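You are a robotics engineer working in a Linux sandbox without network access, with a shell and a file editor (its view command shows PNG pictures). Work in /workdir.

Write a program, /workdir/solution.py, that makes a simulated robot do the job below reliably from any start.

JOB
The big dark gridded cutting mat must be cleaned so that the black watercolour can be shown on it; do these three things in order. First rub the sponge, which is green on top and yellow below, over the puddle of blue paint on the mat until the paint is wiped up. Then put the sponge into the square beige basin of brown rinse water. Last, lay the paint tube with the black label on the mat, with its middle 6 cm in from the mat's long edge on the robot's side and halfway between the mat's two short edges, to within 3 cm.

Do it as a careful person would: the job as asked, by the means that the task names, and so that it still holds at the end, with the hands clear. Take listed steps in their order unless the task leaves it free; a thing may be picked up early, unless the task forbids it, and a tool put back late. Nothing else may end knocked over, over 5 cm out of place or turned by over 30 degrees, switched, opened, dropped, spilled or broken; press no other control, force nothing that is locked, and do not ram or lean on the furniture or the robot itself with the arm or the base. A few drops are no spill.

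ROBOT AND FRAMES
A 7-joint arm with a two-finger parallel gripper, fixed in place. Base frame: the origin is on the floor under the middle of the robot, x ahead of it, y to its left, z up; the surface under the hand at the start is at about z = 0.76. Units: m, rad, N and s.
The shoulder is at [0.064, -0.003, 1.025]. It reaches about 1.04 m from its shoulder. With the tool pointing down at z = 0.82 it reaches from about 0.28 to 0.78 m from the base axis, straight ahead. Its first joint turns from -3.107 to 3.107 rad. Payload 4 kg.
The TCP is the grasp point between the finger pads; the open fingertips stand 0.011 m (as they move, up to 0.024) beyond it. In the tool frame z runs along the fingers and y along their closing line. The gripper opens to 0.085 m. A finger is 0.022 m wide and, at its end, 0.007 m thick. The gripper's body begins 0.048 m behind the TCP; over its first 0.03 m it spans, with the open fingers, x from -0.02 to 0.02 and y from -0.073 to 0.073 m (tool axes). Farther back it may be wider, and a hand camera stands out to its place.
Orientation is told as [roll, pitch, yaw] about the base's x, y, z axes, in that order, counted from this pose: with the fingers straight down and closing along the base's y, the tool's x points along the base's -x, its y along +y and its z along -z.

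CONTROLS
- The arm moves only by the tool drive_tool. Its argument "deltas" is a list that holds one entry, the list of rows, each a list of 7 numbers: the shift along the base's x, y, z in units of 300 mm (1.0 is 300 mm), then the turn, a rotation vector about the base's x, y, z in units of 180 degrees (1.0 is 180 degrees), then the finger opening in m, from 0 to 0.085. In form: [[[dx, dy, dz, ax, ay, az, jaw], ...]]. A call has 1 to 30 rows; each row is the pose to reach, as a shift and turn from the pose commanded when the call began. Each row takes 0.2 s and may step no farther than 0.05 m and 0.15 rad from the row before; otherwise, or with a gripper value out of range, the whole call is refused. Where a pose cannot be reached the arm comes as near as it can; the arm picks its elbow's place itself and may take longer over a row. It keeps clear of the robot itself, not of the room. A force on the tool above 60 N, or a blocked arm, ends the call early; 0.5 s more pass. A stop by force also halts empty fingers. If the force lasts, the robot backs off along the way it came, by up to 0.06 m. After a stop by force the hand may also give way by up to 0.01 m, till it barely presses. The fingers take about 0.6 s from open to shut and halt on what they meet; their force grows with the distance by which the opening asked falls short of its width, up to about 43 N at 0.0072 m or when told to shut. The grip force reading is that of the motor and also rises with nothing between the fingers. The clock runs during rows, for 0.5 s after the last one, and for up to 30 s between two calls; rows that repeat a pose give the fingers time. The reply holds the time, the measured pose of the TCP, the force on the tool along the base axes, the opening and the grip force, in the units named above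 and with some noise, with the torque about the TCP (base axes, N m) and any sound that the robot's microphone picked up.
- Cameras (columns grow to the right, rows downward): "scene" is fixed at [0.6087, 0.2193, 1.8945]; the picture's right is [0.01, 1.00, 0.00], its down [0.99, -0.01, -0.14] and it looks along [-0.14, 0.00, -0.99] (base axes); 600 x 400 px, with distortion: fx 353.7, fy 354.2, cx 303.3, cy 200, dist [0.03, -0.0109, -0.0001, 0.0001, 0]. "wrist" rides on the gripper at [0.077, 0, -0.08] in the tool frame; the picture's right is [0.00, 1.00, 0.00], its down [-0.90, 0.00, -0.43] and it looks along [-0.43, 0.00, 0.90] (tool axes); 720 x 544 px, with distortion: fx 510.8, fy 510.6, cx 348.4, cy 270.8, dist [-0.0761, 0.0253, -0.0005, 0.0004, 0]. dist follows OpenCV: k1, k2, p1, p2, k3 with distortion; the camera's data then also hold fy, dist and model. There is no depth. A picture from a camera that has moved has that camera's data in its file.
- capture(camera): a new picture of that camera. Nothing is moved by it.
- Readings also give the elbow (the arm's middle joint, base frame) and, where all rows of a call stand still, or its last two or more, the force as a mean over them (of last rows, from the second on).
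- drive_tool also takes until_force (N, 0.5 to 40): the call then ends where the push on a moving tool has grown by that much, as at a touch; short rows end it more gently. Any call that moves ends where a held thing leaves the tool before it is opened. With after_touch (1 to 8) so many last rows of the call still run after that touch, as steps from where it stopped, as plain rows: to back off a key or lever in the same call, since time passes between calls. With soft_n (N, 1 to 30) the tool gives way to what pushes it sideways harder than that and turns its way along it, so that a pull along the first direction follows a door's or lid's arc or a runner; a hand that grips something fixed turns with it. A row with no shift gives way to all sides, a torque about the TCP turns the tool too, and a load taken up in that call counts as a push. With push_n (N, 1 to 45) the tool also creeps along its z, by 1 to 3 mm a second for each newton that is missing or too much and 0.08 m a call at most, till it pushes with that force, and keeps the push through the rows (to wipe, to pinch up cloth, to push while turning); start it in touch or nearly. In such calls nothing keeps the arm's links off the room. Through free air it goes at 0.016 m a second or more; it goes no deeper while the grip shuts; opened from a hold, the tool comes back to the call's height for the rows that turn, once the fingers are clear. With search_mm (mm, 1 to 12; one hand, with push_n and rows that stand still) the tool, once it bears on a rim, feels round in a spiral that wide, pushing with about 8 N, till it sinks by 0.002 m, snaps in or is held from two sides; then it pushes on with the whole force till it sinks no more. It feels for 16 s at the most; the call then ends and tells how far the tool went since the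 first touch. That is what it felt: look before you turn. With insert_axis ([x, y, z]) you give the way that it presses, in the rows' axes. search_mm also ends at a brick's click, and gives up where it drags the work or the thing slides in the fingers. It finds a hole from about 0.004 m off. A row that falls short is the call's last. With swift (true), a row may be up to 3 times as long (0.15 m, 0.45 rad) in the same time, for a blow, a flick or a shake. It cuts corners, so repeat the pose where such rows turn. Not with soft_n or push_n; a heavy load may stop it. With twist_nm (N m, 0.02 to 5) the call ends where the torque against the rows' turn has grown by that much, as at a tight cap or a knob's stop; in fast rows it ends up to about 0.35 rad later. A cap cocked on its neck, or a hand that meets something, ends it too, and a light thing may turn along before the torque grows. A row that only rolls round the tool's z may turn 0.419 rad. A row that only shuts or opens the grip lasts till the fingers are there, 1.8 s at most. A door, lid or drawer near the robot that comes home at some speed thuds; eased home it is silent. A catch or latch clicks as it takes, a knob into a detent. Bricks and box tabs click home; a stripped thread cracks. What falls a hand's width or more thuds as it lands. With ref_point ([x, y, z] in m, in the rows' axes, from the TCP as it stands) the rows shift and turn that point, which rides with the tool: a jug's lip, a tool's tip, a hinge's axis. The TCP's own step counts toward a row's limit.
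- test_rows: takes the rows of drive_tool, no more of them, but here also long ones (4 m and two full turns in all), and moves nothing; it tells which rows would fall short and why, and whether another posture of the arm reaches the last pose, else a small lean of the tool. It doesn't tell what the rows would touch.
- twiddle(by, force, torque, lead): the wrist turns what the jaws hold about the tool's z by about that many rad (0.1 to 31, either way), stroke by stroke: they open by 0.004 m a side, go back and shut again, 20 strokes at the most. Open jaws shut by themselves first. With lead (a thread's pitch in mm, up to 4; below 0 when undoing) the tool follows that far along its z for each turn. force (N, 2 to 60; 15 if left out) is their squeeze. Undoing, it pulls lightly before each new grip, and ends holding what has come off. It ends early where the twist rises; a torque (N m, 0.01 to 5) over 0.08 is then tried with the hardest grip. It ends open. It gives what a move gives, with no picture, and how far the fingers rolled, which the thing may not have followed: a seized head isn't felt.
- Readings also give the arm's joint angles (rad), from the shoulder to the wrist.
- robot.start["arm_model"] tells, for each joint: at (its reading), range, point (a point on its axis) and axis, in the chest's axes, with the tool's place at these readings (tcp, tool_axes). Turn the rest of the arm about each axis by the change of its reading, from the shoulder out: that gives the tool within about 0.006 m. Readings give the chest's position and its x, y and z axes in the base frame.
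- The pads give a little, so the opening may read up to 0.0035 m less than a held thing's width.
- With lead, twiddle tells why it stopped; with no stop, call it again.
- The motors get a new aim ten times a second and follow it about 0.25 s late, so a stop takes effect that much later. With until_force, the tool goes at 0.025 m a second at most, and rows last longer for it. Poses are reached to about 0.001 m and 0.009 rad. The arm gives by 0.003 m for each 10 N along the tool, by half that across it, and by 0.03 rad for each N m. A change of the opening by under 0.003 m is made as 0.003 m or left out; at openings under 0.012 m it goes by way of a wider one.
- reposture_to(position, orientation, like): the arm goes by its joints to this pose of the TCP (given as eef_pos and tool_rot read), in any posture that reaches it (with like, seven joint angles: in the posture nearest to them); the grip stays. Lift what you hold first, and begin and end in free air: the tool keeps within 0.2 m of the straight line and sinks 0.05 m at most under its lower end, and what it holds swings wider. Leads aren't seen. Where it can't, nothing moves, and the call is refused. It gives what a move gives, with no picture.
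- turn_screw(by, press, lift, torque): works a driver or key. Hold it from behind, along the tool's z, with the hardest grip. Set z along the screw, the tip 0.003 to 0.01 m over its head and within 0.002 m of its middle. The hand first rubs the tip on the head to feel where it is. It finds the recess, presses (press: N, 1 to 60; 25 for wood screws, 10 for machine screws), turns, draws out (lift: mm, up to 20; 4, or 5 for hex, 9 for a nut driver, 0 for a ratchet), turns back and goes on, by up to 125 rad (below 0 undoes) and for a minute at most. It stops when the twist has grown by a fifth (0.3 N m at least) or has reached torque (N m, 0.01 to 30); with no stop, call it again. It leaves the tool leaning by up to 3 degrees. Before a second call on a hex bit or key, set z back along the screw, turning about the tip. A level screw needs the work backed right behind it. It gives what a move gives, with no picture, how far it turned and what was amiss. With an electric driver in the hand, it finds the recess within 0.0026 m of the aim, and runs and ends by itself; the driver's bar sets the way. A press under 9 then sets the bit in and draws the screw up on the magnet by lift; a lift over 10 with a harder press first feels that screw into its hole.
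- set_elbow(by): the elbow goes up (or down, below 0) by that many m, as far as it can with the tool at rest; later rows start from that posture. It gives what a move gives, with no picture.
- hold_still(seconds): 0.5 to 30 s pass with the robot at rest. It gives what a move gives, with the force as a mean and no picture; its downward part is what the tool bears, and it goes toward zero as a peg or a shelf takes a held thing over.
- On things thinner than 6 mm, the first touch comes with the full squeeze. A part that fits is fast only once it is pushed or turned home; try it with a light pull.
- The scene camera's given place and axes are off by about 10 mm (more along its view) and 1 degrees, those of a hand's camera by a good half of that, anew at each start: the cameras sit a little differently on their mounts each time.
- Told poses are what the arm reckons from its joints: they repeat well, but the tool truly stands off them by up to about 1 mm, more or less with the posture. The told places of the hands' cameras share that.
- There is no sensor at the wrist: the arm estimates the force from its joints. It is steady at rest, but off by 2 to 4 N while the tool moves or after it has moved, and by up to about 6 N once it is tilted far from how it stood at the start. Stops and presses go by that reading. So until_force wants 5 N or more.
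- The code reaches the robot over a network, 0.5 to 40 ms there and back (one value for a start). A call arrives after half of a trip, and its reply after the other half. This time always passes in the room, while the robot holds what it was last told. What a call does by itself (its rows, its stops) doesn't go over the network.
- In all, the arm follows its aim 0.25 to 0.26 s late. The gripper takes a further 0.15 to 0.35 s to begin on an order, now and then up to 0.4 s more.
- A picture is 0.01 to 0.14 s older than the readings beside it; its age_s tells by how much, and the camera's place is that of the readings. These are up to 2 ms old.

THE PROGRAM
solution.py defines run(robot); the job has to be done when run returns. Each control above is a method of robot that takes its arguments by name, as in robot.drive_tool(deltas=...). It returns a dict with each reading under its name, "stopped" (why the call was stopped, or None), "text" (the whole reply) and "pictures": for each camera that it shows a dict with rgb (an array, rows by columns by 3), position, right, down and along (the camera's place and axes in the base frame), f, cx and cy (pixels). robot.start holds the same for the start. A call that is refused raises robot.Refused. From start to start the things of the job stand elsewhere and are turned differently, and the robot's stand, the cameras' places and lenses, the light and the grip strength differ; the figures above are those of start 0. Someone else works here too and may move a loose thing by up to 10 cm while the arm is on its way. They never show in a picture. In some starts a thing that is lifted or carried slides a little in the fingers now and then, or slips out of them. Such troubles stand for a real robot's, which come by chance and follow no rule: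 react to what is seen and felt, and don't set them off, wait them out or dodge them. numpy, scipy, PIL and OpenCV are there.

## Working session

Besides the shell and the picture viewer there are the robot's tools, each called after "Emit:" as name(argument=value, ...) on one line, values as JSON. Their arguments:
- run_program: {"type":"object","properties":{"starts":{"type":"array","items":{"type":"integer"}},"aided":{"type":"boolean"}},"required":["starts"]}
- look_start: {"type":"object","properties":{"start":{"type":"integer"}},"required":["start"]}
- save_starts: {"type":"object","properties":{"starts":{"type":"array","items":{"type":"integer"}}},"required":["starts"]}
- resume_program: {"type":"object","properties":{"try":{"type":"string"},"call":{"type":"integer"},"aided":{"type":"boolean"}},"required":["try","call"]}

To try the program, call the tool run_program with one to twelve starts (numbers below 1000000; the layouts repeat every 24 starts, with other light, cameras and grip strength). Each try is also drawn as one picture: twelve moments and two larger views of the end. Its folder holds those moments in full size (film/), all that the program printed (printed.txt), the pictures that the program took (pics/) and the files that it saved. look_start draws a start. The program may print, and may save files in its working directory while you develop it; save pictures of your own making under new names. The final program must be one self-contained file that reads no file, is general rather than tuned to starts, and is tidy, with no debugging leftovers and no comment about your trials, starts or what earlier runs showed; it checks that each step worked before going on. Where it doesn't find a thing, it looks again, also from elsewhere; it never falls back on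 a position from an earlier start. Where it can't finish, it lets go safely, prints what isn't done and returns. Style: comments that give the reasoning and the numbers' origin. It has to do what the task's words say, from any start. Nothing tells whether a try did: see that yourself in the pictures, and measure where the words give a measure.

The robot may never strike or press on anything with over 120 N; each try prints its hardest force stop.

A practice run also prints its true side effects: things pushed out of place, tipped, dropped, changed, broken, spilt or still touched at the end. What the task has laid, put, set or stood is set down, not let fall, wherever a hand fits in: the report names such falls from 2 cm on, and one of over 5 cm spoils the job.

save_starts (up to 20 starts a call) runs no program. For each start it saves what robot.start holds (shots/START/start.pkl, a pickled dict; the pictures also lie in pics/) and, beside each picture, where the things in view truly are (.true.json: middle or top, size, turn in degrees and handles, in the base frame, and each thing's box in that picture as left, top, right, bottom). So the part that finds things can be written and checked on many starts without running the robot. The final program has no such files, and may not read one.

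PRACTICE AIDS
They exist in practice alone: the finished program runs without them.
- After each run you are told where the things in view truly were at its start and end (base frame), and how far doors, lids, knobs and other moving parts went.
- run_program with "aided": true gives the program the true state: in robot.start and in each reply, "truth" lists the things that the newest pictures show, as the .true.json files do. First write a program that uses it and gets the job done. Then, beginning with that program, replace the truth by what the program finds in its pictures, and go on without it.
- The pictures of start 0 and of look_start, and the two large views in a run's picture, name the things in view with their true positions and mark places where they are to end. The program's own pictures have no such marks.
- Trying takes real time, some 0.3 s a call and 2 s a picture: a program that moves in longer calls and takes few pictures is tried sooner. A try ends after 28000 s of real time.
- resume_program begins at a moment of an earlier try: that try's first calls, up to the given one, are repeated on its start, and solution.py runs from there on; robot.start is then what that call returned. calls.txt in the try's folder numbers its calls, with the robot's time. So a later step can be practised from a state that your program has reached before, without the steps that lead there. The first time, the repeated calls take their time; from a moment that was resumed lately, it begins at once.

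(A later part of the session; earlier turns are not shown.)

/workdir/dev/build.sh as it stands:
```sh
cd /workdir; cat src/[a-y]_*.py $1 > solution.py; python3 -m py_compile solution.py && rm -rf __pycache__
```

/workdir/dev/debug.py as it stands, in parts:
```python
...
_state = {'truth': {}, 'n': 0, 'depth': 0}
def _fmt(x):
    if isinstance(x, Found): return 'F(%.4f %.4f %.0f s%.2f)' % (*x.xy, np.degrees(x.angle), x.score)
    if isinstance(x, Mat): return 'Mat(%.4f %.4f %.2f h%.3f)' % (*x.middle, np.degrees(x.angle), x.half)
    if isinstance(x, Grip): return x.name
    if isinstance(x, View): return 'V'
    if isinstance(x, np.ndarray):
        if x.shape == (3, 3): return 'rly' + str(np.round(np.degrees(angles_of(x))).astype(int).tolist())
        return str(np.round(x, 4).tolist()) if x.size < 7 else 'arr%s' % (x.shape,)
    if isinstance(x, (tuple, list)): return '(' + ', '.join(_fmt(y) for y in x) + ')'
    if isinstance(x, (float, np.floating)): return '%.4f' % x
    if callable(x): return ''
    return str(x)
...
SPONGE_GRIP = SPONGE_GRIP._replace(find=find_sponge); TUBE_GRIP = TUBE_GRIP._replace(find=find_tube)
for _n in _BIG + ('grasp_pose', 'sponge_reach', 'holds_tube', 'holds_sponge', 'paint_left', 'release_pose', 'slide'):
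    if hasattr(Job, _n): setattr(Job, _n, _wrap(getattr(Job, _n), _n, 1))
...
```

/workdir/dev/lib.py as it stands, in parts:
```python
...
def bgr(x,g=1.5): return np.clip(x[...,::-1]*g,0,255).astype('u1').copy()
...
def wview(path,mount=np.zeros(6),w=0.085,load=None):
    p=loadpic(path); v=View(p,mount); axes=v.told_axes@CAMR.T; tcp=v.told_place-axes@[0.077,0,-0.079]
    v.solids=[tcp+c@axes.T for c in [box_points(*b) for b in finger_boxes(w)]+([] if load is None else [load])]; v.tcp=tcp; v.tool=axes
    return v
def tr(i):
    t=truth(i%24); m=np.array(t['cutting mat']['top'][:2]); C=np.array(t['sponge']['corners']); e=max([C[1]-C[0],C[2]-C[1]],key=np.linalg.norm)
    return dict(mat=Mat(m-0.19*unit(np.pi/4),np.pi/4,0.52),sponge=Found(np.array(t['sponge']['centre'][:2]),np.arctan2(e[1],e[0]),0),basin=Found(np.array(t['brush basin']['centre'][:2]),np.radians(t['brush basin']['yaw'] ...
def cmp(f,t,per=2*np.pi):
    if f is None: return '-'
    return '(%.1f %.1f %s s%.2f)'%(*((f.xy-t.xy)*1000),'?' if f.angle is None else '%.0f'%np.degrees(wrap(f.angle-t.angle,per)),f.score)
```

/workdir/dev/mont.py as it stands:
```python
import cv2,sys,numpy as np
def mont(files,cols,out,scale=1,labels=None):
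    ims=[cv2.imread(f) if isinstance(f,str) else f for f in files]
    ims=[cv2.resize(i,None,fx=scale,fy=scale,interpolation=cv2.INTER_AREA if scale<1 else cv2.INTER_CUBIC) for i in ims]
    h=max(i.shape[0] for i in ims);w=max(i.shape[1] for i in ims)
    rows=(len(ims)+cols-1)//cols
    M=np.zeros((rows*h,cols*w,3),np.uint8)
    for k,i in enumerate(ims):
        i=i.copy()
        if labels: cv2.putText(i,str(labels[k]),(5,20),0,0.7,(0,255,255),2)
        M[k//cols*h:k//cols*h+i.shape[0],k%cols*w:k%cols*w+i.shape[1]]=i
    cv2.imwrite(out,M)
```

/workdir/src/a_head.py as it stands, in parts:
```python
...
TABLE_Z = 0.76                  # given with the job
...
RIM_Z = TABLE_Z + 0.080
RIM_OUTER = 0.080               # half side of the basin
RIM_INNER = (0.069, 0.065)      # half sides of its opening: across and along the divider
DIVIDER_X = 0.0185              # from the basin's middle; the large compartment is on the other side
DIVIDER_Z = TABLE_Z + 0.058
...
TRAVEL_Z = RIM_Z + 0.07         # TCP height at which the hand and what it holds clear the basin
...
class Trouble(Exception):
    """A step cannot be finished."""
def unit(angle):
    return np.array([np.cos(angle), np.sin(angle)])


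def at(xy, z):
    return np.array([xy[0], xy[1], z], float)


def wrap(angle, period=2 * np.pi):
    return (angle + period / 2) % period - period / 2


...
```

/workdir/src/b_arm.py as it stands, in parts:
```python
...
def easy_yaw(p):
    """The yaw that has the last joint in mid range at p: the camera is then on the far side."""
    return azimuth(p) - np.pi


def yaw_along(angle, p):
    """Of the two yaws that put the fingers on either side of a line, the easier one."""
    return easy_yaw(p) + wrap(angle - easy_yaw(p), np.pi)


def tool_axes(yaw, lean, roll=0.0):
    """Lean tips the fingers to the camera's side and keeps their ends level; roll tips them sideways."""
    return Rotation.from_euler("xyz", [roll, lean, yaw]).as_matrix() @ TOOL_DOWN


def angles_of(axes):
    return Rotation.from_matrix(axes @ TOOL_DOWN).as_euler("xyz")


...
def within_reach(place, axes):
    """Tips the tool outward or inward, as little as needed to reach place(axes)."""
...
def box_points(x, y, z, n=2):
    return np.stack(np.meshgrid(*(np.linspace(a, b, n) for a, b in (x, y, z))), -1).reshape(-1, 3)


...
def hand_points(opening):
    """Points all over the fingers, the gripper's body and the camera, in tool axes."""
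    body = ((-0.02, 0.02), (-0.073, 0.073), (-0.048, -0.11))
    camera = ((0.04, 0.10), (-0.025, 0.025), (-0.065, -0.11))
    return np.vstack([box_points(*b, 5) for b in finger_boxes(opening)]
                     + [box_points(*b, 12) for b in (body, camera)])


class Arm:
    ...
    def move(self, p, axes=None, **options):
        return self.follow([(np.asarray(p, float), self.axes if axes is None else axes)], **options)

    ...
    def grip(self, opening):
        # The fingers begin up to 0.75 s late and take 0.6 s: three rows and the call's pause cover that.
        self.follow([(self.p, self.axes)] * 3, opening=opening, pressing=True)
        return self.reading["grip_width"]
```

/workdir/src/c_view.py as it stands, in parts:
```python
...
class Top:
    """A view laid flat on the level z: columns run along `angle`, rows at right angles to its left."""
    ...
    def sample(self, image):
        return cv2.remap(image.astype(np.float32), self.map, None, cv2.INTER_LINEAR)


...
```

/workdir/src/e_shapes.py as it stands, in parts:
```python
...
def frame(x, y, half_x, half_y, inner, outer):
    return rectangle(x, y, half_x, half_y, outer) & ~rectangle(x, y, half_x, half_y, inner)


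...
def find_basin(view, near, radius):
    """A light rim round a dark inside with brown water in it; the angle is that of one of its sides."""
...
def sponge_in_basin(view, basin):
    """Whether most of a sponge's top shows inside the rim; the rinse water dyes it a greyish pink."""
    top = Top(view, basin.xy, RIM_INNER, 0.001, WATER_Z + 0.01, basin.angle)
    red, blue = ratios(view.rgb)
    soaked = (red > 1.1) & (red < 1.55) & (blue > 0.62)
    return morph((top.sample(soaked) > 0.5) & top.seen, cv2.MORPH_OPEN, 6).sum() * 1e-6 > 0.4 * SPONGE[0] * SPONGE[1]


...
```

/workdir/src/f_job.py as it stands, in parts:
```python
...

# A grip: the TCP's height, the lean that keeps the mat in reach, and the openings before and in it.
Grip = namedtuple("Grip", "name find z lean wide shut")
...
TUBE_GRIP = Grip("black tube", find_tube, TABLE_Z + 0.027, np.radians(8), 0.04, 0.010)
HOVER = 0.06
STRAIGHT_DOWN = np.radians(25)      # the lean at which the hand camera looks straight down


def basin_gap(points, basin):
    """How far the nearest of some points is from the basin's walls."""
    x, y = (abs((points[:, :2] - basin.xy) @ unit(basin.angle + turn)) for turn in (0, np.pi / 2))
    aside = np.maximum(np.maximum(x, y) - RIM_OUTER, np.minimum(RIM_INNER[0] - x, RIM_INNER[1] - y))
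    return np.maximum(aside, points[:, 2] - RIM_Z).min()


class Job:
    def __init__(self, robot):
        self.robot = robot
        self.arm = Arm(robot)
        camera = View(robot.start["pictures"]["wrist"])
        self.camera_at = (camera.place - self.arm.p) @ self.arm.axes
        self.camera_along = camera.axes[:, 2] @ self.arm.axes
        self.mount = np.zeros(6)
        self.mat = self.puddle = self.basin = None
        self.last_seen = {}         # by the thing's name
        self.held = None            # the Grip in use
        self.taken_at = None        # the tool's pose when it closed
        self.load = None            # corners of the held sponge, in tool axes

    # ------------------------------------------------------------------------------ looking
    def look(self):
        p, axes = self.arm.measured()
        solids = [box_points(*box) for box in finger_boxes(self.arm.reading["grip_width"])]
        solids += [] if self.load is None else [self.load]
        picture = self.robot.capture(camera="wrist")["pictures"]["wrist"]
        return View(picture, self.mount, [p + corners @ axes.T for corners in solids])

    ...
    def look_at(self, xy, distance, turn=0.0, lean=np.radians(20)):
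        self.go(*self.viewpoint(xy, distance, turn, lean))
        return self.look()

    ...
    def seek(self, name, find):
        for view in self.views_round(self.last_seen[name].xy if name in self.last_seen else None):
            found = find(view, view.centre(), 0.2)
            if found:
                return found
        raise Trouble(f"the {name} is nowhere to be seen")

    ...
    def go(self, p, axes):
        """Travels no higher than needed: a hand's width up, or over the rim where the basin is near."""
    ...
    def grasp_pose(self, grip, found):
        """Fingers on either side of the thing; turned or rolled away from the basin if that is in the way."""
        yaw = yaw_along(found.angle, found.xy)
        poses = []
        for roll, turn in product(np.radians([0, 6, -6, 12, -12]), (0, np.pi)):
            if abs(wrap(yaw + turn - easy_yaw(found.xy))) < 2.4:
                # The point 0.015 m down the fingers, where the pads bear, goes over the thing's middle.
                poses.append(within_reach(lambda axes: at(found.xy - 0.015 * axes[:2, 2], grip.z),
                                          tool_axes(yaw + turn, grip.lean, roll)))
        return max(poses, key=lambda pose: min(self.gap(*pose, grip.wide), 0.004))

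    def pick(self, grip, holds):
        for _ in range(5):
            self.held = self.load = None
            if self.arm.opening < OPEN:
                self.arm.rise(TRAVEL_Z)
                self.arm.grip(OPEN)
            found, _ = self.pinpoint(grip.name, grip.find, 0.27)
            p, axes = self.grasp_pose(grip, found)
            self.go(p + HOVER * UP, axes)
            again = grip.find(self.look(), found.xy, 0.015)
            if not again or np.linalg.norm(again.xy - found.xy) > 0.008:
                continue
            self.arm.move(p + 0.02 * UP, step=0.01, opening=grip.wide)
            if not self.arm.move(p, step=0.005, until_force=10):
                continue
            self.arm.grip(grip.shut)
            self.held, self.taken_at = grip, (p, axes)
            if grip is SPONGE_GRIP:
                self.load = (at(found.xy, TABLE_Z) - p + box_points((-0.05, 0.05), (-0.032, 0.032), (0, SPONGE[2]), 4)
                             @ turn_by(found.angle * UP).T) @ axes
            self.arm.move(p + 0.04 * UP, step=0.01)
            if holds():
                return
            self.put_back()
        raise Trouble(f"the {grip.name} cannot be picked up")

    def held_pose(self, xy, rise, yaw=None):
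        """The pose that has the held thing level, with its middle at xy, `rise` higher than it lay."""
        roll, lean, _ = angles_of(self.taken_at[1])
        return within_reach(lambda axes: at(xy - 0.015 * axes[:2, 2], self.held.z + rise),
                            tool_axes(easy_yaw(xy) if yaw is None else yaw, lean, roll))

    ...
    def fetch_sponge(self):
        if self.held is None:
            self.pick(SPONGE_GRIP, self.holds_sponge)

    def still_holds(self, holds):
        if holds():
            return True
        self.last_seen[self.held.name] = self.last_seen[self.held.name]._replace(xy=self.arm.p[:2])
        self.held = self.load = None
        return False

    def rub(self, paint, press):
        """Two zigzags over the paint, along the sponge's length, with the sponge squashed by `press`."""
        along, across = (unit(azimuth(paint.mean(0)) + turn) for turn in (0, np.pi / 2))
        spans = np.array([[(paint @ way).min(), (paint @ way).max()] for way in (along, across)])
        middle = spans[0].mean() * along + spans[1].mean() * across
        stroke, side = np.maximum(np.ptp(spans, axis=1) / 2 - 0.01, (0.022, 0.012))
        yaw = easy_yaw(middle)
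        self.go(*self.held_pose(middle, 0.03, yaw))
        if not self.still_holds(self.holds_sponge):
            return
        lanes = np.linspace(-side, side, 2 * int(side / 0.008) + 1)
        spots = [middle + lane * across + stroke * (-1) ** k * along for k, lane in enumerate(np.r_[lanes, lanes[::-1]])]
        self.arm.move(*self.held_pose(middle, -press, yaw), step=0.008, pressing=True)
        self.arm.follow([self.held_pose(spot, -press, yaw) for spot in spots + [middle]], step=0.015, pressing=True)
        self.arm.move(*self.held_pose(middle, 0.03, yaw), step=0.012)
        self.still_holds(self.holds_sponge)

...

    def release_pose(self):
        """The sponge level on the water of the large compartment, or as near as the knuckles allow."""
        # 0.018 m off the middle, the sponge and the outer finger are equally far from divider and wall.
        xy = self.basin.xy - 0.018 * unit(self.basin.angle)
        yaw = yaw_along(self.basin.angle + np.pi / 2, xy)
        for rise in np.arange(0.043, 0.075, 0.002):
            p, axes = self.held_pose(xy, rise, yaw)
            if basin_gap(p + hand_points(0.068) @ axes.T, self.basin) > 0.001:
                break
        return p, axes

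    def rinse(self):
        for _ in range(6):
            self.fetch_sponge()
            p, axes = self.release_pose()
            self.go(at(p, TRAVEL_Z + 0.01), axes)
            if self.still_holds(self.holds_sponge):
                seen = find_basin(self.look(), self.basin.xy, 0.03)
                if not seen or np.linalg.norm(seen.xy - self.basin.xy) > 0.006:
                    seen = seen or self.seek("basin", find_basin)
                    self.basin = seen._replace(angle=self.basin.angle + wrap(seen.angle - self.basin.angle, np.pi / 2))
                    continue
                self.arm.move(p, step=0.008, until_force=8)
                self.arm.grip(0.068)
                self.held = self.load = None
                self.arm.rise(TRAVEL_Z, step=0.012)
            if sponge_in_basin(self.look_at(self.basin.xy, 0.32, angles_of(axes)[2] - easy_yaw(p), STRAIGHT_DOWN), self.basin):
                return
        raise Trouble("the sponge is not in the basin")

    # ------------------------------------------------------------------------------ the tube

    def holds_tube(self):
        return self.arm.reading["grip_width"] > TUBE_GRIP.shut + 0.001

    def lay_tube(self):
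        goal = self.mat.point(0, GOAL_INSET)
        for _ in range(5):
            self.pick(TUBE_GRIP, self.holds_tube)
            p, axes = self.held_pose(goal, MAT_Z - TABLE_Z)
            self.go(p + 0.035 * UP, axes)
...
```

```bash
cd /workdir; for s in 2 8 12; do echo == $s; sed -n '/> rub/,/> rinse/p' runs/014_start$s/printed.txt | grep -v -E "holds_sp| pic$"| sed -e 's/F\[[^]]*\]//' | cut -c1-170 | head -24; done; echo == 8;  sed -n '/> lay_tube/,/set_down/p' runs/014_start8/printed.txt | sed -e 's/F\[[^]]*\]//' | cut -c1-230 | tail -9
```

```text
== 2
  > rub arr(2195, 2) -0.0010
    #27 drive(8) t59 [0.5004, 0.5673, 0.8257]  w0.0484/4.4 {sponge [0.502, 0.571, 0.8] 0.818 rel[-2, -1, 26]}
    sponge_reach  -> 0.0530  [0.0s]
    #29 drive(4) t60 [0.5012, 0.5679, 0.7997]  w0.0488/5.3 {sponge [0.503, 0.571, 0.778] 0.794 rel[-1, 0, 22]}
    #30 drive(30) t67 [0.4873, 0.5522, 0.7992]  w0.0488/4.7 {sponge [0.49, 0.559, 0.778] 0.796 rel[2, -2, 22]}
    #31 drive(11) t70 [0.5019, 0.5649, 0.7987]  w0.0488/5.3 {sponge [0.505, 0.566, 0.778] 0.795 rel[-2, 2, 21]}
    #32 drive(3) t72 [0.5004, 0.5677, 0.8252]  w0.0484/3.8 {sponge [0.502, 0.571, 0.8] 0.818 rel[-2, -1, 25]}
    sponge_reach  -> 0.0530  [0.0s]
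  #34 drive(3) t73 [0.4368, 0.4889, 0.8657]  w0.0484/3.9 {sponge [0.439, 0.493, 0.84] 0.858 rel[-1, -1, 26]}
  #36 drive(1) t74 [0.462, 0.5206, 0.8662]  w0.0484/3.6 {sponge [0.464, 0.524, 0.841] 0.859 rel[-1, -1, 25]}
  paint_left  -> arr(5, 2)  [0.1s]
  > rub arr(5, 2) -0.0010
    #38 drive(2) t75 [0.4712, 0.588, 0.8253]  w0.0484/3.9 {sponge [0.473, 0.592, 0.8] 0.818 rel[-1, -1, 26]}
    sponge_reach  -> 0.0530  [0.0s]
    #40 drive(4) t76 [0.4717, 0.5881, 0.7997]  w0.0488/4.8 {sponge [0.473, 0.592, 0.778] 0.794 rel[-1, -1, 22]}
    #41 drive(23) t81 [0.4719, 0.5861, 0.7988]  w0.0488/4.8 {sponge [0.474, 0.588, 0.778] 0.795 rel[-2, 1, 21]}
    #42 drive(3) t82 [0.4709, 0.5873, 0.8262]  w0.0484/3.4 {sponge [0.473, 0.591, 0.801] 0.819 rel[-1, 0, 26]}
    sponge_reach  -> 0.0530  [0.0s]
  #44 drive(3) t83 [0.4373, 0.489, 0.8666]  w0.0484/4.1 {sponge [0.439, 0.493, 0.841] 0.859 rel[-1, -1, 26]}
  #46 drive(1) t84 [0.4621, 0.5207, 0.8664]  w0.0484/4.1 {sponge [0.464, 0.525, 0.841] 0.859 rel[-1, -1, 26]}
  paint_left  -> []  [0.1s]
> rinse 
== 8
  > rub arr(2171, 2) -0.0010
    #27 drive(9) t62 [0.4294, 0.4976, 0.8255]  w0.0487/3.9 {sponge [0.432, 0.501, 0.8] 0.818 rel[-1, 0, 26]}
    sponge_reach  -> 0.0530  [0.0s]
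    #29 drive(4) t63 [0.429, 0.4982, 0.7994]  w0.0493/4.9 {sponge [0.431, 0.502, 0.778] 0.794 rel[0, -1, 22]}
    #30 drive(30) t69 [0.4165, 0.4829, 0.7994]  w0.0493/5.3 {sponge [0.42, 0.489, 0.778] 0.796 rel[2, -1, 22]}
    #31 drive(11) t72 [0.43, 0.4952, 0.7989]  w0.0493/5.6 {sponge [0.434, 0.496, 0.778] 0.795 rel[-1, 3, 21]}
    #32 drive(3) t73 [0.4292, 0.4976, 0.8259]  w0.0487/4.3 {sponge [0.432, 0.501, 0.801] 0.818 rel[-1, 0, 25]}
    sponge_reach  -> 0.0540  [0.0s]
  #34 drive(3) t75 [0.3686, 0.4181, 0.866]  w0.0487/4.5 {sponge [0.371, 0.422, 0.841] 0.859 rel[-1, 0, 25]}
  #36 drive(2) t77 [0.3926, 0.4502, 0.8663]  w0.0487/4.8 {sponge [0.395, 0.454, 0.841] 0.859 rel[-1, 0, 26]}
  paint_left  -> [[0.4047, 0.5219], [0.4047, 0.5229], [0.4047, 0.5229]]  [0.1s]
  > rub [[0.4047, 0.5219], [0.4047, 0.5229], [0.4047, 0.5229]] -0.0010
    #38 drive(3) t78 [0.403, 0.5201, 0.8255]  w0.0487/4.0 {sponge [0.405, 0.524, 0.801] 0.818 rel[-1, 0, 25]}
    sponge_reach  -> 0.0530  [0.0s]
    #40 drive(4) t80 [0.4032, 0.5203, 0.7994]  w0.0493/5.6 {sponge [0.405, 0.524, 0.778] 0.794 rel[0, -1, 22]}
    #41 drive(23) t85 [0.404, 0.5176, 0.7989]  w0.0493/5.3 {sponge [0.406, 0.519, 0.778] 0.795 rel[-2, 1, 21]}
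    #42 drive(3) t86 [0.403, 0.5197, 0.8266]  w0.0487/4.1 {sponge [0.405, 0.524, 0.802] 0.819 rel[-1, -1, 25]}
    sponge_reach  -> 0.0530  [0.0s]
  #44 drive(3) t87 [0.3685, 0.4174, 0.8664]  w0.0487/3.9 {sponge [0.371, 0.421, 0.841] 0.859 rel[-1, 0, 26]}
  #46 drive(2) t88 [0.3925, 0.4502, 0.866]  w0.0487/4.3 {sponge [0.395, 0.454, 0.841] 0.859 rel[-1, 0, 25]}
  paint_left  -> []  [0.1s]
> rinse 
== 12
  > rub arr(2187, 2) -0.0010
    #27 drive(13) t63 [0.4309, 0.5691, 0.8247]  w0.0485/3.9 {sponge [0.433, 0.572, 0.8] 0.818 rel[-2, 0, 25]}
    sponge_reach  -> 0.0520  [0.1s]
    #29 drive(4) t64 [0.4304, 0.5706, 0.7987]  w0.0488/5.1 {sponge [0.432, 0.573, 0.778] 0.794 rel[-2, 0, 21]}
    #30 drive(30) t71 [0.4191, 0.5538, 0.7989]  w0.0488/4.9 {sponge [0.421, 0.559, 0.778] 0.796 rel[1, -1, 22]}
    #31 drive(11) t73 [0.4329, 0.5672, 0.7981]  w0.0488/5.6 {sponge [0.435, 0.568, 0.778] 0.795 rel[-2, 1, 20]}
    #32 drive(3) t75 [0.4301, 0.5692, 0.8245]  w0.0485/4.0 {sponge [0.432, 0.573, 0.8] 0.818 rel[-1, 0, 25]}
    sponge_reach  -> 0.0530  [0.0s]
  #34 drive(3) t76 [0.3726, 0.4853, 0.8655]  w0.0485/4.2 {sponge [0.374, 0.489, 0.841] 0.859 rel[-2, -1, 25]}
  #36 drive(1) t77 [0.3948, 0.519, 0.8649]  w0.0485/3.8 {sponge [0.396, 0.522, 0.84] 0.858 rel[-2, -1, 25]}
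  paint_left  -> arr(8, 2)  [0.1s]
  > rub arr(8, 2) -0.0010
    #38 drive(3) t78 [0.4056, 0.5911, 0.8244]  w0.0485/3.8 {sponge [0.407, 0.594, 0.8] 0.818 rel[-2, 0, 25]}
    sponge_reach  -> 0.0520  [0.0s]
    #40 drive(4) t80 [0.4058, 0.5908, 0.7989]  w0.0488/4.9 {sponge [0.407, 0.594, 0.778] 0.794 rel[-1, -1, 21]}
    #41 drive(23) t85 [0.4067, 0.5887, 0.7981]  w0.0488/5.5 {sponge [0.408, 0.589, 0.778] 0.795 rel[-3, 1, 20]}
    #42 drive(3) t86 [0.4055, 0.5911, 0.8255]  w0.0485/4.5 {sponge [0.407, 0.595, 0.801] 0.819 rel[-1, -1, 25]}
    sponge_reach  -> 0.0520  [0.0s]
  #44 drive(3) t87 [0.3734, 0.4852, 0.8658]  w0.0485/4.2 {sponge [0.375, 0.489, 0.842] 0.859 rel[-1, -1, 24]}
  #46 drive(1) t88 [0.3945, 0.519, 0.8651]  w0.0485/4.1 {sponge [0.396, 0.522, 0.841] 0.858 rel[-2, 0, 24]}
  paint_left  -> []  [0.1s]
> rinse 
== 8
    #59 drive(3) t109 [0.3157, 0.426, 0.8478]  w0.0853/0.1
    #60 pic
    find_tube [0.317, 0.4279] 0.0150 -> F(0.3177 0.4272 46 s2.04)  [1.0s]
    #61 drive(4) t112 [0.3158, 0.426, 0.8077]  w0.0403/0.1
    #62 drive(5) t113 [0.3157, 0.4257, 0.7876]  w0.0403/0.0
    #63 drive(3) t115 [0.3159, 0.4266, 0.7898]  w0.0133/8.5 {black  [0.317, 0.429, 0.766] (-44.0, 89) rel[-1, -1, 24]}
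    #64 drive(5) t116 [0.316, 0.4261, 0.8082]  w0.0093/0.1 STOP stopped in row 3: the held thing left the tool; the commanded pose is now the measured one {black  [0.319, 0.427, 0.764] (-46.0, 84) rel[-3, 2, 44]}
    holds_tube  -> False  [0.0s]
    > set_down [0.3156, 0.4264, 0.787] rly[0, 8, -133]
```

```bash
cd /workdir/dev; cat >> lib.py <<'E'
import re
def runlog(R): return open(R+'/log.txt' if os.path.exists(R+'/log.txt') else R+'/printed.txt').read().split('\n')
def runmount(R): return np.array(eval(re.search(r'calibrate\s+-> \((\[.*?\])',' '.join(runlog(R))).group(1)))
def picbefore(R,i):
    L=runlog(R); return sorted(glob.glob(R+'/pics/*wrist.png'))[sum(' pic' in l and '#' in l for l in L[:i])]
_ax=tool_axes(np.pi,np.radians(12))
LOAD=(np.array([0.003,0,0.76-0.795])+box_points((-0.05,0.05),(-0.032,0.032),(0,0.032),4))@_ax
E
cat > t1.py <<'E'
from lib import *
ims=[];lab=[]
for s in range(1,13):
    R=f'/workdir/runs/014_start{s}'; L=runlog(R); i=[k for k,l in enumerate(L) if 'find_basin' in l and '0.0300' in l][0]
    v=wview(picbefore(R,i),runmount(R),0.048,LOAD); t=tr(s)['basin']
    top=Top(v,t.xy,0.11,0.0006,RIM_Z,t.angle); im=bgr(top.sample(v.rgb),1.4); im[~top.seen]//=4
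    for hx,hy in (RIM_INNER,(0.08,0.079)): im[frame(top.x,top.y,hx,hy,-0.0003,0.0003)&((np.indices(top.x.shape).sum(0)%6)<2)]=(0,0,255)
    ims.append(im); lab.append('%d %s'%(s,cmp(find_basin(v,t.xy,0.03),t,np.pi/2)))
mont(ims,4,'m1.png',1,lab)
E
python3 t1.py
```

```text
(no output)
```

View /workdir/dev/m1.png

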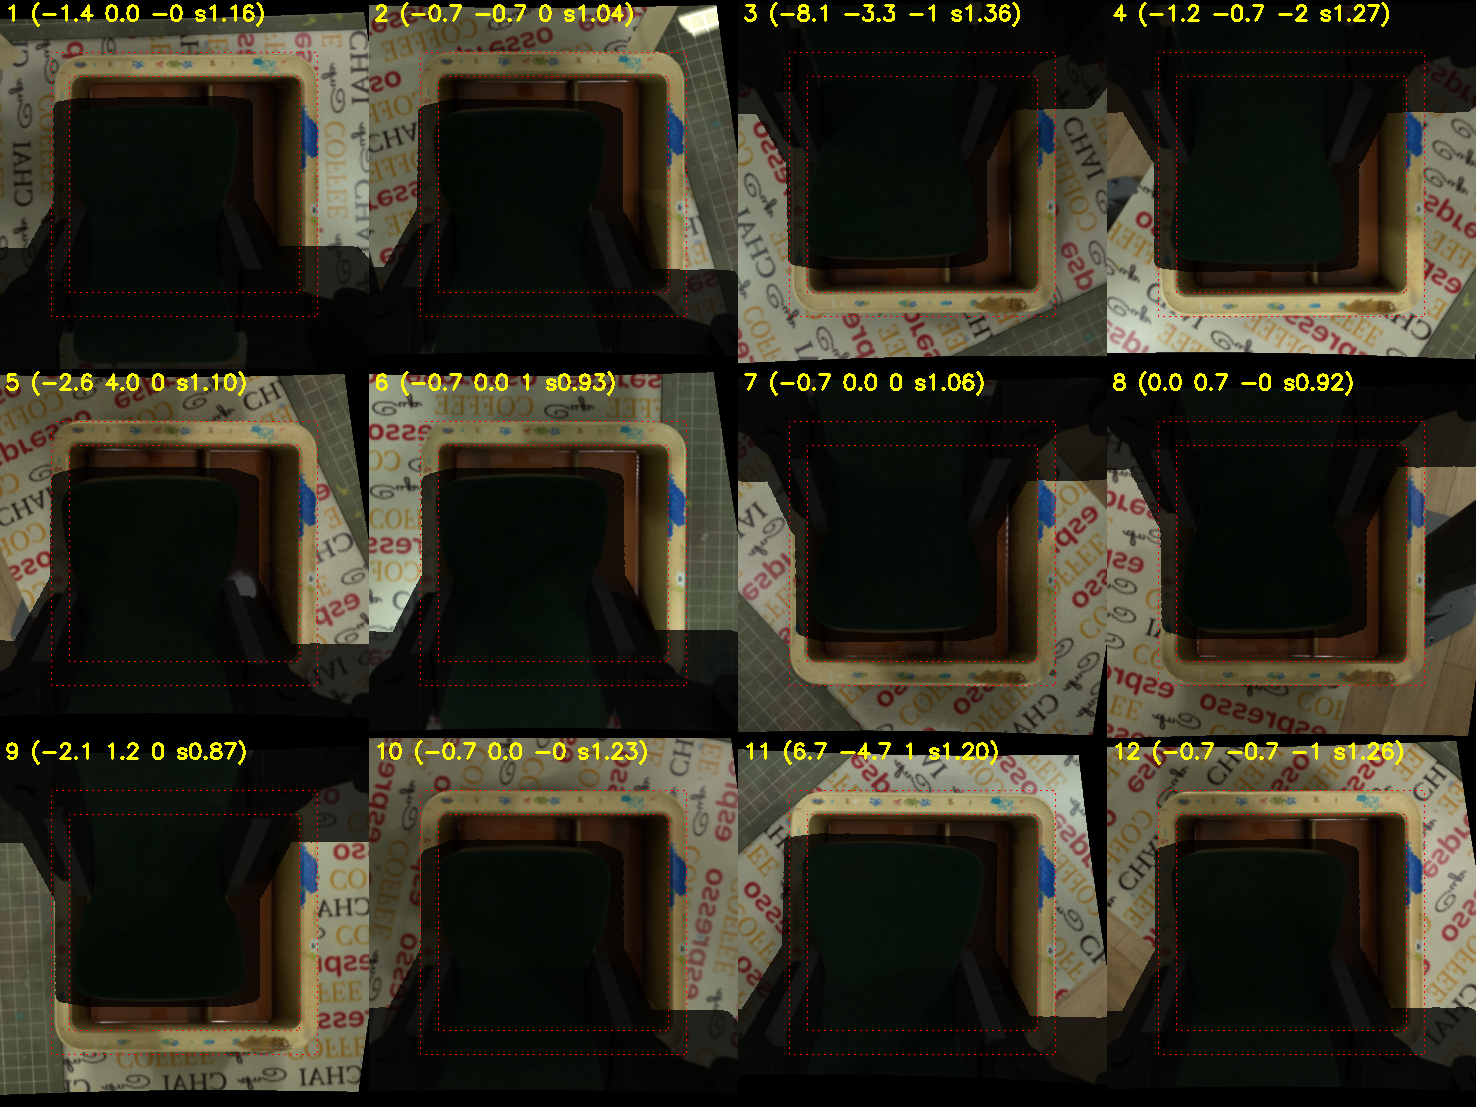

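```bash
cd /workdir; python3 - <<'E'
p='/workdir/src/f_job.py'; s=open(p).read()
def rep(a,b,n=1):
    global s
    assert s.count(a)==n,(a,s.count(a)); s=s.replace(a,b)
rep(s[s.index("# A grip: the TCP's"):s.index("HOVER = ")],'''# A grip: its shift from the thing's middle along the thing, the TCP's height, the lean that keeps
# the mat in reach, and the openings before and in the grip.
Grip = namedtuple("Grip", "name find shift z lean wide shut")
# The pads take the sponge's upper half and squeeze it by a quarter, about 4 N. Squeezed harder, it
# folds round the fingertips and clings to them.
SPONGE_GRIP = Grip("sponge", find_sponge, 0.0, TABLE_Z + 0.035, np.radians(12), 0.08, 0.047)
# The tube is flat at the crimp, where fingertips would ride over it, and round (13 mm) at the shoulder.
# The tips end 1 mm over the table.
TUBE_GRIP = Grip("black tube", find_tube, 0.015, TABLE_Z + 0.0255, np.radians(8), 0.04, 0.009)
''')
rep(s[s.index("def basin_gap"):s.index("class Job")],'''def basin_gap(points, basin):
    """How far the nearest of some points is from the basin's walls and its divider."""
    x, y = ((points[:, :2] - basin.xy) @ unit(basin.angle + turn) for turn in (0, np.pi / 2))
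    outside = np.maximum(abs(x), abs(y)) - RIM_OUTER
    inside = np.minimum(RIM_INNER[0] - abs(x), RIM_INNER[1] - abs(y))
    walls = np.max([outside, inside, points[:, 2] - RIM_Z], 0)
    divider = np.max([outside, abs(x - DIVIDER_X) - 0.01, points[:, 2] - DIVIDER_Z], 0)
    return min(walls.min(), divider.min())


''')
rep('''        self.taken_at = None        # the tool's pose when it closed
''','''        self.taken_at = None        # the tool's pose when it closed
        self.foot = None            # the point that lay under the held thing's middle, in tool axes
''')
rep('''                # The point 0.015 m down the fingers, where the pads bear, goes over the thing's middle.
                poses.append(within_reach(lambda axes: at(found.xy - 0.015 * axes[:2, 2], grip.z),''','''                # The pads bear 0.015 m beyond the TCP.
                poses.append(within_reach(lambda axes: at(xy - 0.015 * axes[:2, 2], grip.z),''')
rep('''        yaw = yaw_along(found.angle, found.xy)
        poses''','''        xy = found.xy + grip.shift * unit(found.angle)
        yaw = yaw_along(found.angle, xy)
        poses''')
rep('''self.held, self.taken_at = grip, (p, axes)
''','''self.held, self.taken_at, self.foot = grip, (p, axes), (at(found.xy, TABLE_Z) - p) @ axes
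''')
rep('''at(xy - 0.015 * axes[:2, 2], self.held.z + rise),
''','''at(xy, TABLE_Z + rise) - axes @ self.foot,
''')
rep('''np.maximum(np.ptp(spans, axis=1) / 2 - 0.01, (0.022, 0.012))''','''np.maximum(np.ptp(spans, axis=1) / 2 - (0.01, 0.004), (0.022, 0.012))''')
rep(s[s.index("    def release_pose"):s.index("    # ------------------------------------------------------------------------------ the tube")],'''    def release_pose(self):
        """The sponge level over the water of the large compartment, as low as the fingers can open freely.

        Even a light knock on the divider jolts the basin and makes it slop over.
        """
        # 0.018 m off the middle, the sponge is 5 mm from the divider and the open finger 5 mm from the wall.
        xy = self.basin.xy - 0.018 * unit(self.basin.angle)
        yaw = yaw_along(self.basin.angle + np.pi / 2, xy)
        for rise in np.arange(0.04, 0.08, 0.001):
            p, axes = self.held_pose(xy, rise, yaw)
            if min(basin_gap(p + hand_points(w) @ axes.T, self.basin) for w in (SPONGE_GRIP.shut, RELEASE)) > 0.0035:
                break
        return p, axes

    def basin_stayed(self):
        """Looks past the held sponge at the basin's far half, and follows the basin if it has been moved."""
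        yaw = yaw_along(self.basin.angle + np.pi / 2, self.basin.xy)
        self.go(*self.held_pose(self.basin.xy + 0.05 * unit(yaw), 0.125, yaw))
        view = self.look()
        seen = find_basin(view, self.basin.xy, 0.12)
        if seen:
            turn = wrap(seen.angle - self.basin.angle, np.pi / 2)
            if np.linalg.norm(seen.xy - self.basin.xy) < 0.005 and abs(turn) < 0.07:
                return True
        seen = seen or self.seek("basin", find_basin)
        self.basin = seen._replace(angle=self.basin.angle + wrap(seen.angle - self.basin.angle, np.pi / 2))
        return False

    def rinse(self):
        for _ in range(6):
            self.fetch_sponge()
            if not self.basin_stayed():
                continue
            p, axes = self.release_pose()
            self.go(at(p, TRAVEL_Z), axes)
            if self.still_holds(self.holds_sponge):
                self.arm.move(p, step=0.008, until_force=8)
                self.arm.grip(RELEASE)
                self.held = self.load = None
                self.arm.rise(TRAVEL_Z, step=0.012)
            if sponge_in_basin(self.look_at(self.basin.xy, 0.32, angles_of(axes)[2] - easy_yaw(p), STRAIGHT_DOWN), self.basin):
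                return
        raise Trouble("the sponge is not in the basin")

''')
rep('HOVER = 0.06\n','RELEASE = 0.067                     # just wider than the sponge, as there is little room in the basin\nHOVER = 0.06\n')
open(p,'w').write(s)
p='/workdir/dev/debug.py'; s=open(p).read()
s=s.replace("print(","_log(")
s=s.replace("def _fmt(x):","_lf = open('log.txt', 'w')\ndef _log(x): _lf.write(x + '\\n'); _lf.flush()\ndef _fmt(x):",1)
s=s.replace("'release_pose', 'slide'","'release_pose', 'basin_stayed'")
open(p,'w').write(s)
E
sh dev/build.sh dev/debug.py
```

```text
(no output)
```

Emit:
run_program(starts=[13,24,25,26,27,28,29,30,31,32,33,34], aided=true)

```text
start 13: the program ran to its end; ended at 110 s after 54 calls; force stops 0; side effects: none; picture: runs/015_start13/film.png
truly, at the start (base frame, m): sponge middle [0.194, 0.395, 0.776]; brush basin middle [0.584, 0.181, 0.8], turned 142.0 degrees; black paint tube middle [0.316, 0.5, 0.764], turned -45.0 degrees; cutting mat top [0.601, 0.601, 0.762], turned -45.0 degrees; tube cap middle [0.341, 0.525, 0.768], turned -45.0 degrees
truly, at the end (base frame, m): sponge middle [0.194, 0.396, 0.776]; brush basin middle [0.584, 0.181, 0.8], turned 142.0 degrees; black paint tube middle [0.316, 0.5, 0.764], turned -45.0 degrees; cutting mat top [0.601, 0.601, 0.762], turned -45.0 degrees; tube cap middle [0.341, 0.525, 0.768], turned -45.0 degrees; white paint tube middle [0.249, 0.578, 0.764], turned -25.0 degrees; tube cap middle [0.264, 0.611, 0.768], turned -25.0 degrees
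truly, parts that move: watercolour set lid turns from 0 (shut) to 184 (open) degrees: -0 at the start, -0 to -0 on the way, -0 at the end
Stopped, as the sponge is not in the basin. Not done: putting the sponge into the basin, laying the black tube on the mat.

start 24: the program ran to its end; ended at 126 s after 66 calls; force stops 0; side effects: none; picture: runs/015_start24/film.png
truly, at the start (base frame, m): sponge middle [0.403, 0.352, 0.776]; brush basin middle [0.493, 0.179, 0.8], turned 140.0 degrees; black paint tube middle [0.316, 0.429, 0.764], turned -45.0 degrees; cutting mat top [0.601, 0.531, 0.762], turned -45.0 degrees; white paint tube middle [0.249, 0.507, 0.764], turned -25.0 degrees; tube cap middle [0.264, 0.54, 0.768], turned -25.0 degrees; tube cap middle [0.341, 0.455, 0.768], turned -45.0 degrees
truly, at the end (base frame, m): sponge middle [0.404, 0.352, 0.776]; brush basin middle [0.493, 0.179, 0.8], turned 140.0 degrees; black paint tube middle [0.316, 0.429, 0.764], turned -45.0 degrees; cutting mat top [0.601, 0.531, 0.762], turned -45.0 degrees; tube cap middle [0.341, 0.455, 0.768], turned -45.0 degrees; white paint tube middle [0.249, 0.507, 0.764], turned -25.0 degrees
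truly, parts that move: watercolour set lid turns from 0 (shut) to 184 (open) degrees: -0 at the start, -0 to -0 on the way, -0 at the end
Stopped, as the sponge is not in the basin. Not done: putting the sponge into the basin, laying the black tube on the mat.

start 25: the program ran to its end; ended at 120 s after 66 calls; force stops 0; side effects: none; picture: runs/015_start25/film.png
truly, at the start (base frame, m): sponge middle [0.561, 0.299, 0.776]; brush basin middle [0.704, 0.145, 0.8], turned 137.0 degrees; black paint tube middle [0.387, 0.5, 0.764], turned -45.0 degrees; cutting mat top [0.672, 0.601, 0.762], turned -45.0 degrees
truly, at the end (base frame, m): sponge middle [0.716, 0.134, 0.79]; brush basin middle [0.704, 0.145, 0.8], turned 137.0 degrees; black paint tube middle [0.578, 0.506, 0.766], turned -47.0 degrees; cutting mat top [0.672, 0.601, 0.762], turned -45.0 degrees; tube cap middle [0.605, 0.53, 0.77], turned -47.0 degrees; white paint tube middle [0.319, 0.578, 0.764], turned -25.0 degrees; dotted tape patch middle [0.797, 0.75, 0.762], turned -45.0 degrees; dotted tape strip middle [0.873, 0.657, 0.762], turned -45.0 degrees; watercolour set lid middle [0.891, 0.29, 0.779], turned to -0.0 degrees (shut 0.0, open 184.0); pocket watercolour set middle [0.891, 0.29, 0.768], turned -41.0 degrees
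truly, parts that move: watercolour set lid turns from 0 (shut) to 184 (open) degrees: -0 at the start, -0 to -0 on the way, -0 at the end
Done: paint wiped up, sponge in the basin, black tube on the mat.

start 26: the program ran to its end; ended at 101 s after 54 calls; force stops 0; side effects: none; picture: runs/015_start26/film.png
truly, at the start (base frame, m): sponge middle [0.42, 0.275, 0.776]; brush basin middle [0.757, 0.08, 0.8], turned 61.0 degrees; black paint tube middle [0.387, 0.5, 0.764], turned -45.0 degrees; cutting mat top [0.672, 0.601, 0.762], turned -45.0 degrees; white paint tube middle [0.319, 0.578, 0.764], turned -25.0 degrees; tube cap middle [0.335, 0.611, 0.768], turned -25.0 degrees; tube cap middle [0.412, 0.526, 0.768], turned -45.0 degrees
truly, at the end (base frame, m): sponge middle [0.42, 0.275, 0.776]; brush basin middle [0.757, 0.08, 0.8], turned 61.0 degrees; black paint tube middle [0.387, 0.5, 0.764], turned -45.0 degrees; cutting mat top [0.672, 0.601, 0.762], turned -45.0 degrees; white paint tube middle [0.319, 0.578, 0.764], turned -25.0 degrees
truly, parts that move: watercolour set lid turns from 0 (shut) to 184 (open) degrees: -0 at the start, -0 to -0 on the way, -0 at the end
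Stopped, as the sponge is not in the basin. Not done: putting the sponge into the basin, laying the black tube on the mat.

start 27: the program ran to its end; ended at 101 s after 54 calls; force stops 0; side effects: none; picture: runs/015_start27/film.png
truly, at the start (base frame, m): sponge middle [0.544, 0.296, 0.776]; brush basin middle [0.675, 0.145, 0.8], turned -20.0 degrees; black paint tube middle [0.387, 0.5, 0.764], turned -45.0 degrees; cutting mat top [0.672, 0.601, 0.762], turned -45.0 degrees
truly, at the end (base frame, m): sponge middle [0.542, 0.297, 0.776]; brush basin middle [0.675, 0.145, 0.8], turned -20.0 degrees; black paint tube middle [0.387, 0.5, 0.764], turned -45.0 degrees; cutting mat top [0.672, 0.601, 0.762], turned -45.0 degrees; watercolour set lid middle [0.891, 0.29, 0.779], turned to -0.0 degrees (shut 0.0, open 184.0); pocket watercolour set middle [0.891, 0.29, 0.768], turned -41.0 degrees; white paint tube middle [0.319, 0.578, 0.764], turned -25.0 degrees
truly, parts that move: watercolour set lid turns from 0 (shut) to 184 (open) degrees: -0 at the start, -0 to -0 on the way, -0 at the end
Stopped, as the sponge is not in the basin. Not done: putting the sponge into the basin, laying the black tube on the mat.

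start 28: the program ran to its end; ended at 115 s after 64 calls; force stops 0; side effects: none; picture: runs/015_start28/film.png
truly, at the start (base frame, m): sponge middle [0.325, 0.323, 0.776]; brush basin middle [0.493, 0.128, 0.8], turned 12.0 degrees; black paint tube middle [0.316, 0.429, 0.764], turned -45.0 degrees; cutting mat top [0.601, 0.531, 0.762], turned -45.0 degrees; white paint tube middle [0.249, 0.507, 0.764], turned -25.0 degrees; tube cap middle [0.341, 0.455, 0.768], turned -45.0 degrees; tube cap middle [0.264, 0.54, 0.768], turned -25.0 degrees
truly, at the end (base frame, m): sponge middle [0.326, 0.323, 0.776]; brush basin middle [0.493, 0.128, 0.8], turned 12.0 degrees; black paint tube middle [0.316, 0.429, 0.764], turned -45.0 degrees; cutting mat top [0.601, 0.531, 0.762], turned -45.0 degrees; tube cap middle [0.341, 0.455, 0.768], turned -45.0 degrees; white paint tube middle [0.249, 0.507, 0.764], turned -25.0 degrees; tube cap middle [0.264, 0.54, 0.768], turned -25.0 degrees
truly, parts that move: watercolour set lid turns from 0 (shut) to 184 (open) degrees: -0 at the start, -0 to -0 on the way, -0 at the end
Stopped, as the sponge is not in the basin. Not done: putting the sponge into the basin, laying the black tube on the mat.

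start 29: the program ran to its end; ended at 104 s after 54 calls; force stops 0; side effects: none; picture: runs/015_start29/film.png
truly, at the start (base frame, m): sponge middle [0.465, 0.289, 0.776]; brush basin middle [0.591, 0.075, 0.8], turned 70.0 degrees; black paint tube middle [0.351, 0.394, 0.764], turned -45.0 degrees; cutting mat top [0.636, 0.495, 0.762], turned -45.0 degrees
truly, at the end (base frame, m): sponge middle [0.463, 0.291, 0.776]; brush basin middle [0.591, 0.075, 0.8], turned 70.0 degrees; black paint tube middle [0.351, 0.394, 0.764], turned -45.0 degrees; cutting mat top [0.636, 0.495, 0.762], turned -45.0 degrees; tube cap middle [0.377, 0.419, 0.768], turned -45.0 degrees; white paint tube middle [0.284, 0.472, 0.764], turned -25.0 degrees; tube cap middle [0.3, 0.504, 0.768], turned -25.0 degrees; watercolour set lid middle [0.855, 0.183, 0.779], turned to -0.0 degrees (shut 0.0, open 184.0)
truly, parts that move: watercolour set lid turns from 0 (shut) to 184 (open) degrees: -0 at the start, -0 to -0 on the way, -0 at the end
Stopped, as the sponge is not in the basin. Not done: putting the sponge into the basin, laying the black tube on the mat.

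start 30: the program ran to its end; ended at 113 s after 64 calls; force stops 0; side effects: none; picture: runs/015_start30/film.png
truly, at the start (base frame, m): sponge middle [0.368, 0.22, 0.776]; brush basin middle [0.576, 0.211, 0.8], turned 44.0 degrees; black paint tube middle [0.387, 0.429, 0.764], turned -45.0 degrees; cutting mat top [0.672, 0.531, 0.762], turned -45.0 degrees
truly, at the end (base frame, m): sponge middle [0.369, 0.219, 0.776]; brush basin middle [0.576, 0.211, 0.8], turned 44.0 degrees; black paint tube middle [0.387, 0.429, 0.764], turned -45.0 degrees; cutting mat top [0.672, 0.531, 0.762], turned -45.0 degrees; white paint tube middle [0.32, 0.507, 0.764], turned -25.0 degrees
truly, parts that move: watercolour set lid turns from 0 (shut) to 184 (open) degrees: -0 at the start, -0 to -0 on the way, -0 at the end
Stopped, as the sponge is not in the basin. Not done: putting the sponge into the basin, laying the black tube on the mat.

start 31: the program ran to its end; ended at 106 s after 54 calls; force stops 0; side effects: none; picture: runs/015_start31/film.png
truly, at the start (base frame, m): sponge middle [0.249, 0.303, 0.776]; brush basin middle [0.61, 0.083, 0.8], turned -93.0 degrees; black paint tube middle [0.316, 0.429, 0.764], turned -45.0 degrees; cutting mat top [0.601, 0.531, 0.762], turned -45.0 degrees
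truly, at the end (base frame, m): sponge middle [0.251, 0.304, 0.776]; brush basin middle [0.61, 0.083, 0.8], turned -93.0 degrees; black paint tube middle [0.316, 0.429, 0.764], turned -45.0 degrees; cutting mat top [0.601, 0.531, 0.762], turned -45.0 degrees; tube cap middle [0.341, 0.455, 0.768], turned -45.0 degrees; white paint tube middle [0.249, 0.507, 0.764], turned -25.0 degrees
truly, parts that move: watercolour set lid turns from 0 (shut) to 184 (open) degrees: -0 at the start, -0 to -0 on the way, -0 at the end
Stopped, as the sponge is not in the basin. Not done: putting the sponge into the basin, laying the black tube on the mat.

start 32: the program ran to its end; ended at 124 s after 66 calls; force stops 0; side effects: none; picture: runs/015_start32/film.png
truly, at the start (base frame, m): sponge middle [0.435, 0.36, 0.776]; brush basin middle [0.506, 0.06, 0.8], turned -151.0 degrees; black paint tube middle [0.316, 0.429, 0.764], turned -45.0 degrees; cutting mat top [0.601, 0.531, 0.762], turned -45.0 degrees
truly, at the end (base frame, m): sponge middle [0.521, 0.07, 0.79]; brush basin middle [0.506, 0.06, 0.8], turned -151.0 degrees; black paint tube middle [0.508, 0.436, 0.766], turned -47.0 degrees; cutting mat top [0.601, 0.531, 0.762], turned -45.0 degrees; tube cap middle [0.534, 0.46, 0.77], turned -47.0 degrees; tube cap middle [0.264, 0.54, 0.768], turned -25.0 degrees; white paint tube middle [0.249, 0.507, 0.764], turned -25.0 degrees; dotted tape patch middle [0.726, 0.679, 0.762], turned -45.0 degrees; dotted tape strip middle [0.802, 0.586, 0.762], turned -45.0 degrees; watercolour set lid middle [0.82, 0.219, 0.779], turned to -0.0 degrees (shut 0.0, open 184.0); pocket watercolour set middle [0.82, 0.22, 0.768], turned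 -41.0 degrees
truly, parts that move: watercolour set lid turns from 0 (shut) to 184 (open) degrees: -0 at the start, -0 to -0 on the way, -0 at the end
Done: paint wiped up, sponge in the basin, black tube on the mat.

start 33: the program ran to its end; ended at 107 s after 54 calls; force stops 0; side effects: none; picture: runs/015_start33/film.png
truly, at the start (base frame, m): sponge middle [0.538, 0.313, 0.776]; brush basin middle [0.681, 0.169, 0.8], turned -132.0 degrees; black paint tube middle [0.351, 0.535, 0.764], turned -45.0 degrees; cutting mat top [0.636, 0.636, 0.762], turned -45.0 degrees
truly, at the end (base frame, m): sponge middle [0.538, 0.315, 0.776]; brush basin middle [0.681, 0.169, 0.8], turned -132.0 degrees; black paint tube middle [0.351, 0.535, 0.764], turned -45.0 degrees; cutting mat top [0.636, 0.636, 0.762], turned -45.0 degrees; watercolour set lid middle [0.855, 0.325, 0.779], turned to -0.0 degrees (shut 0.0, open 184.0); pocket watercolour set middle [0.856, 0.325, 0.768], turned -41.0 degrees; empty half pan middle [0.905, 0.219, 0.767], turned -63.0 degrees; white paint tube middle [0.284, 0.613, 0.764], turned -25.0 degrees; empty half pan middle [0.94, 0.255, 0.767], turned -33.0 degrees
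truly, parts that move: watercolour set lid turns from 0 (shut) to 184 (open) degrees: -0 at the start, -0 to -0 on the way, -0 at the end
Stopped, as the sponge is not in the basin. Not done: putting the sponge into the basin, laying the black tube on the mat.

start 34: the program ran to its end; ended at 134 s after 75 calls; force stops 0; side effects: spilled 39 ml or g; something was spilt; picture: runs/015_start34/film.png
truly, at the start (base frame, m): sponge middle [0.245, 0.283, 0.776]; brush basin middle [0.651, -0.015, 0.8], turned 123.0 degrees; black paint tube middle [0.316, 0.429, 0.764], turned -45.0 degrees; cutting mat top [0.601, 0.531, 0.762], turned -45.0 degrees; white paint tube middle [0.249, 0.507, 0.764], turned -25.0 degrees; tube cap middle [0.264, 0.54, 0.768], turned -25.0 degrees; tube cap middle [0.341, 0.455, 0.768], turned -45.0 degrees
truly, at the end (base frame, m): sponge middle [0.668, -0.031, 0.782]; brush basin middle [0.651, -0.016, 0.8], turned 123.0 degrees; black paint tube middle [0.316, 0.429, 0.764], turned -45.0 degrees; cutting mat top [0.601, 0.531, 0.762], turned -45.0 degrees; tube cap middle [0.264, 0.54, 0.768], turned -25.0 degrees; white paint tube middle [0.249, 0.507, 0.764], turned -25.0 degrees; tube cap middle [0.341, 0.455, 0.768], turned -45.0 degrees
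truly, parts that move: watercolour set lid turns from 0 (shut) to 184 (open) degrees: -0 at the start, -0 to -0 on the way, -0 at the end
Stopped, as the sponge is nowhere to be seen. Not done: putting the sponge into the basin, laying the black tube on the mat.
```

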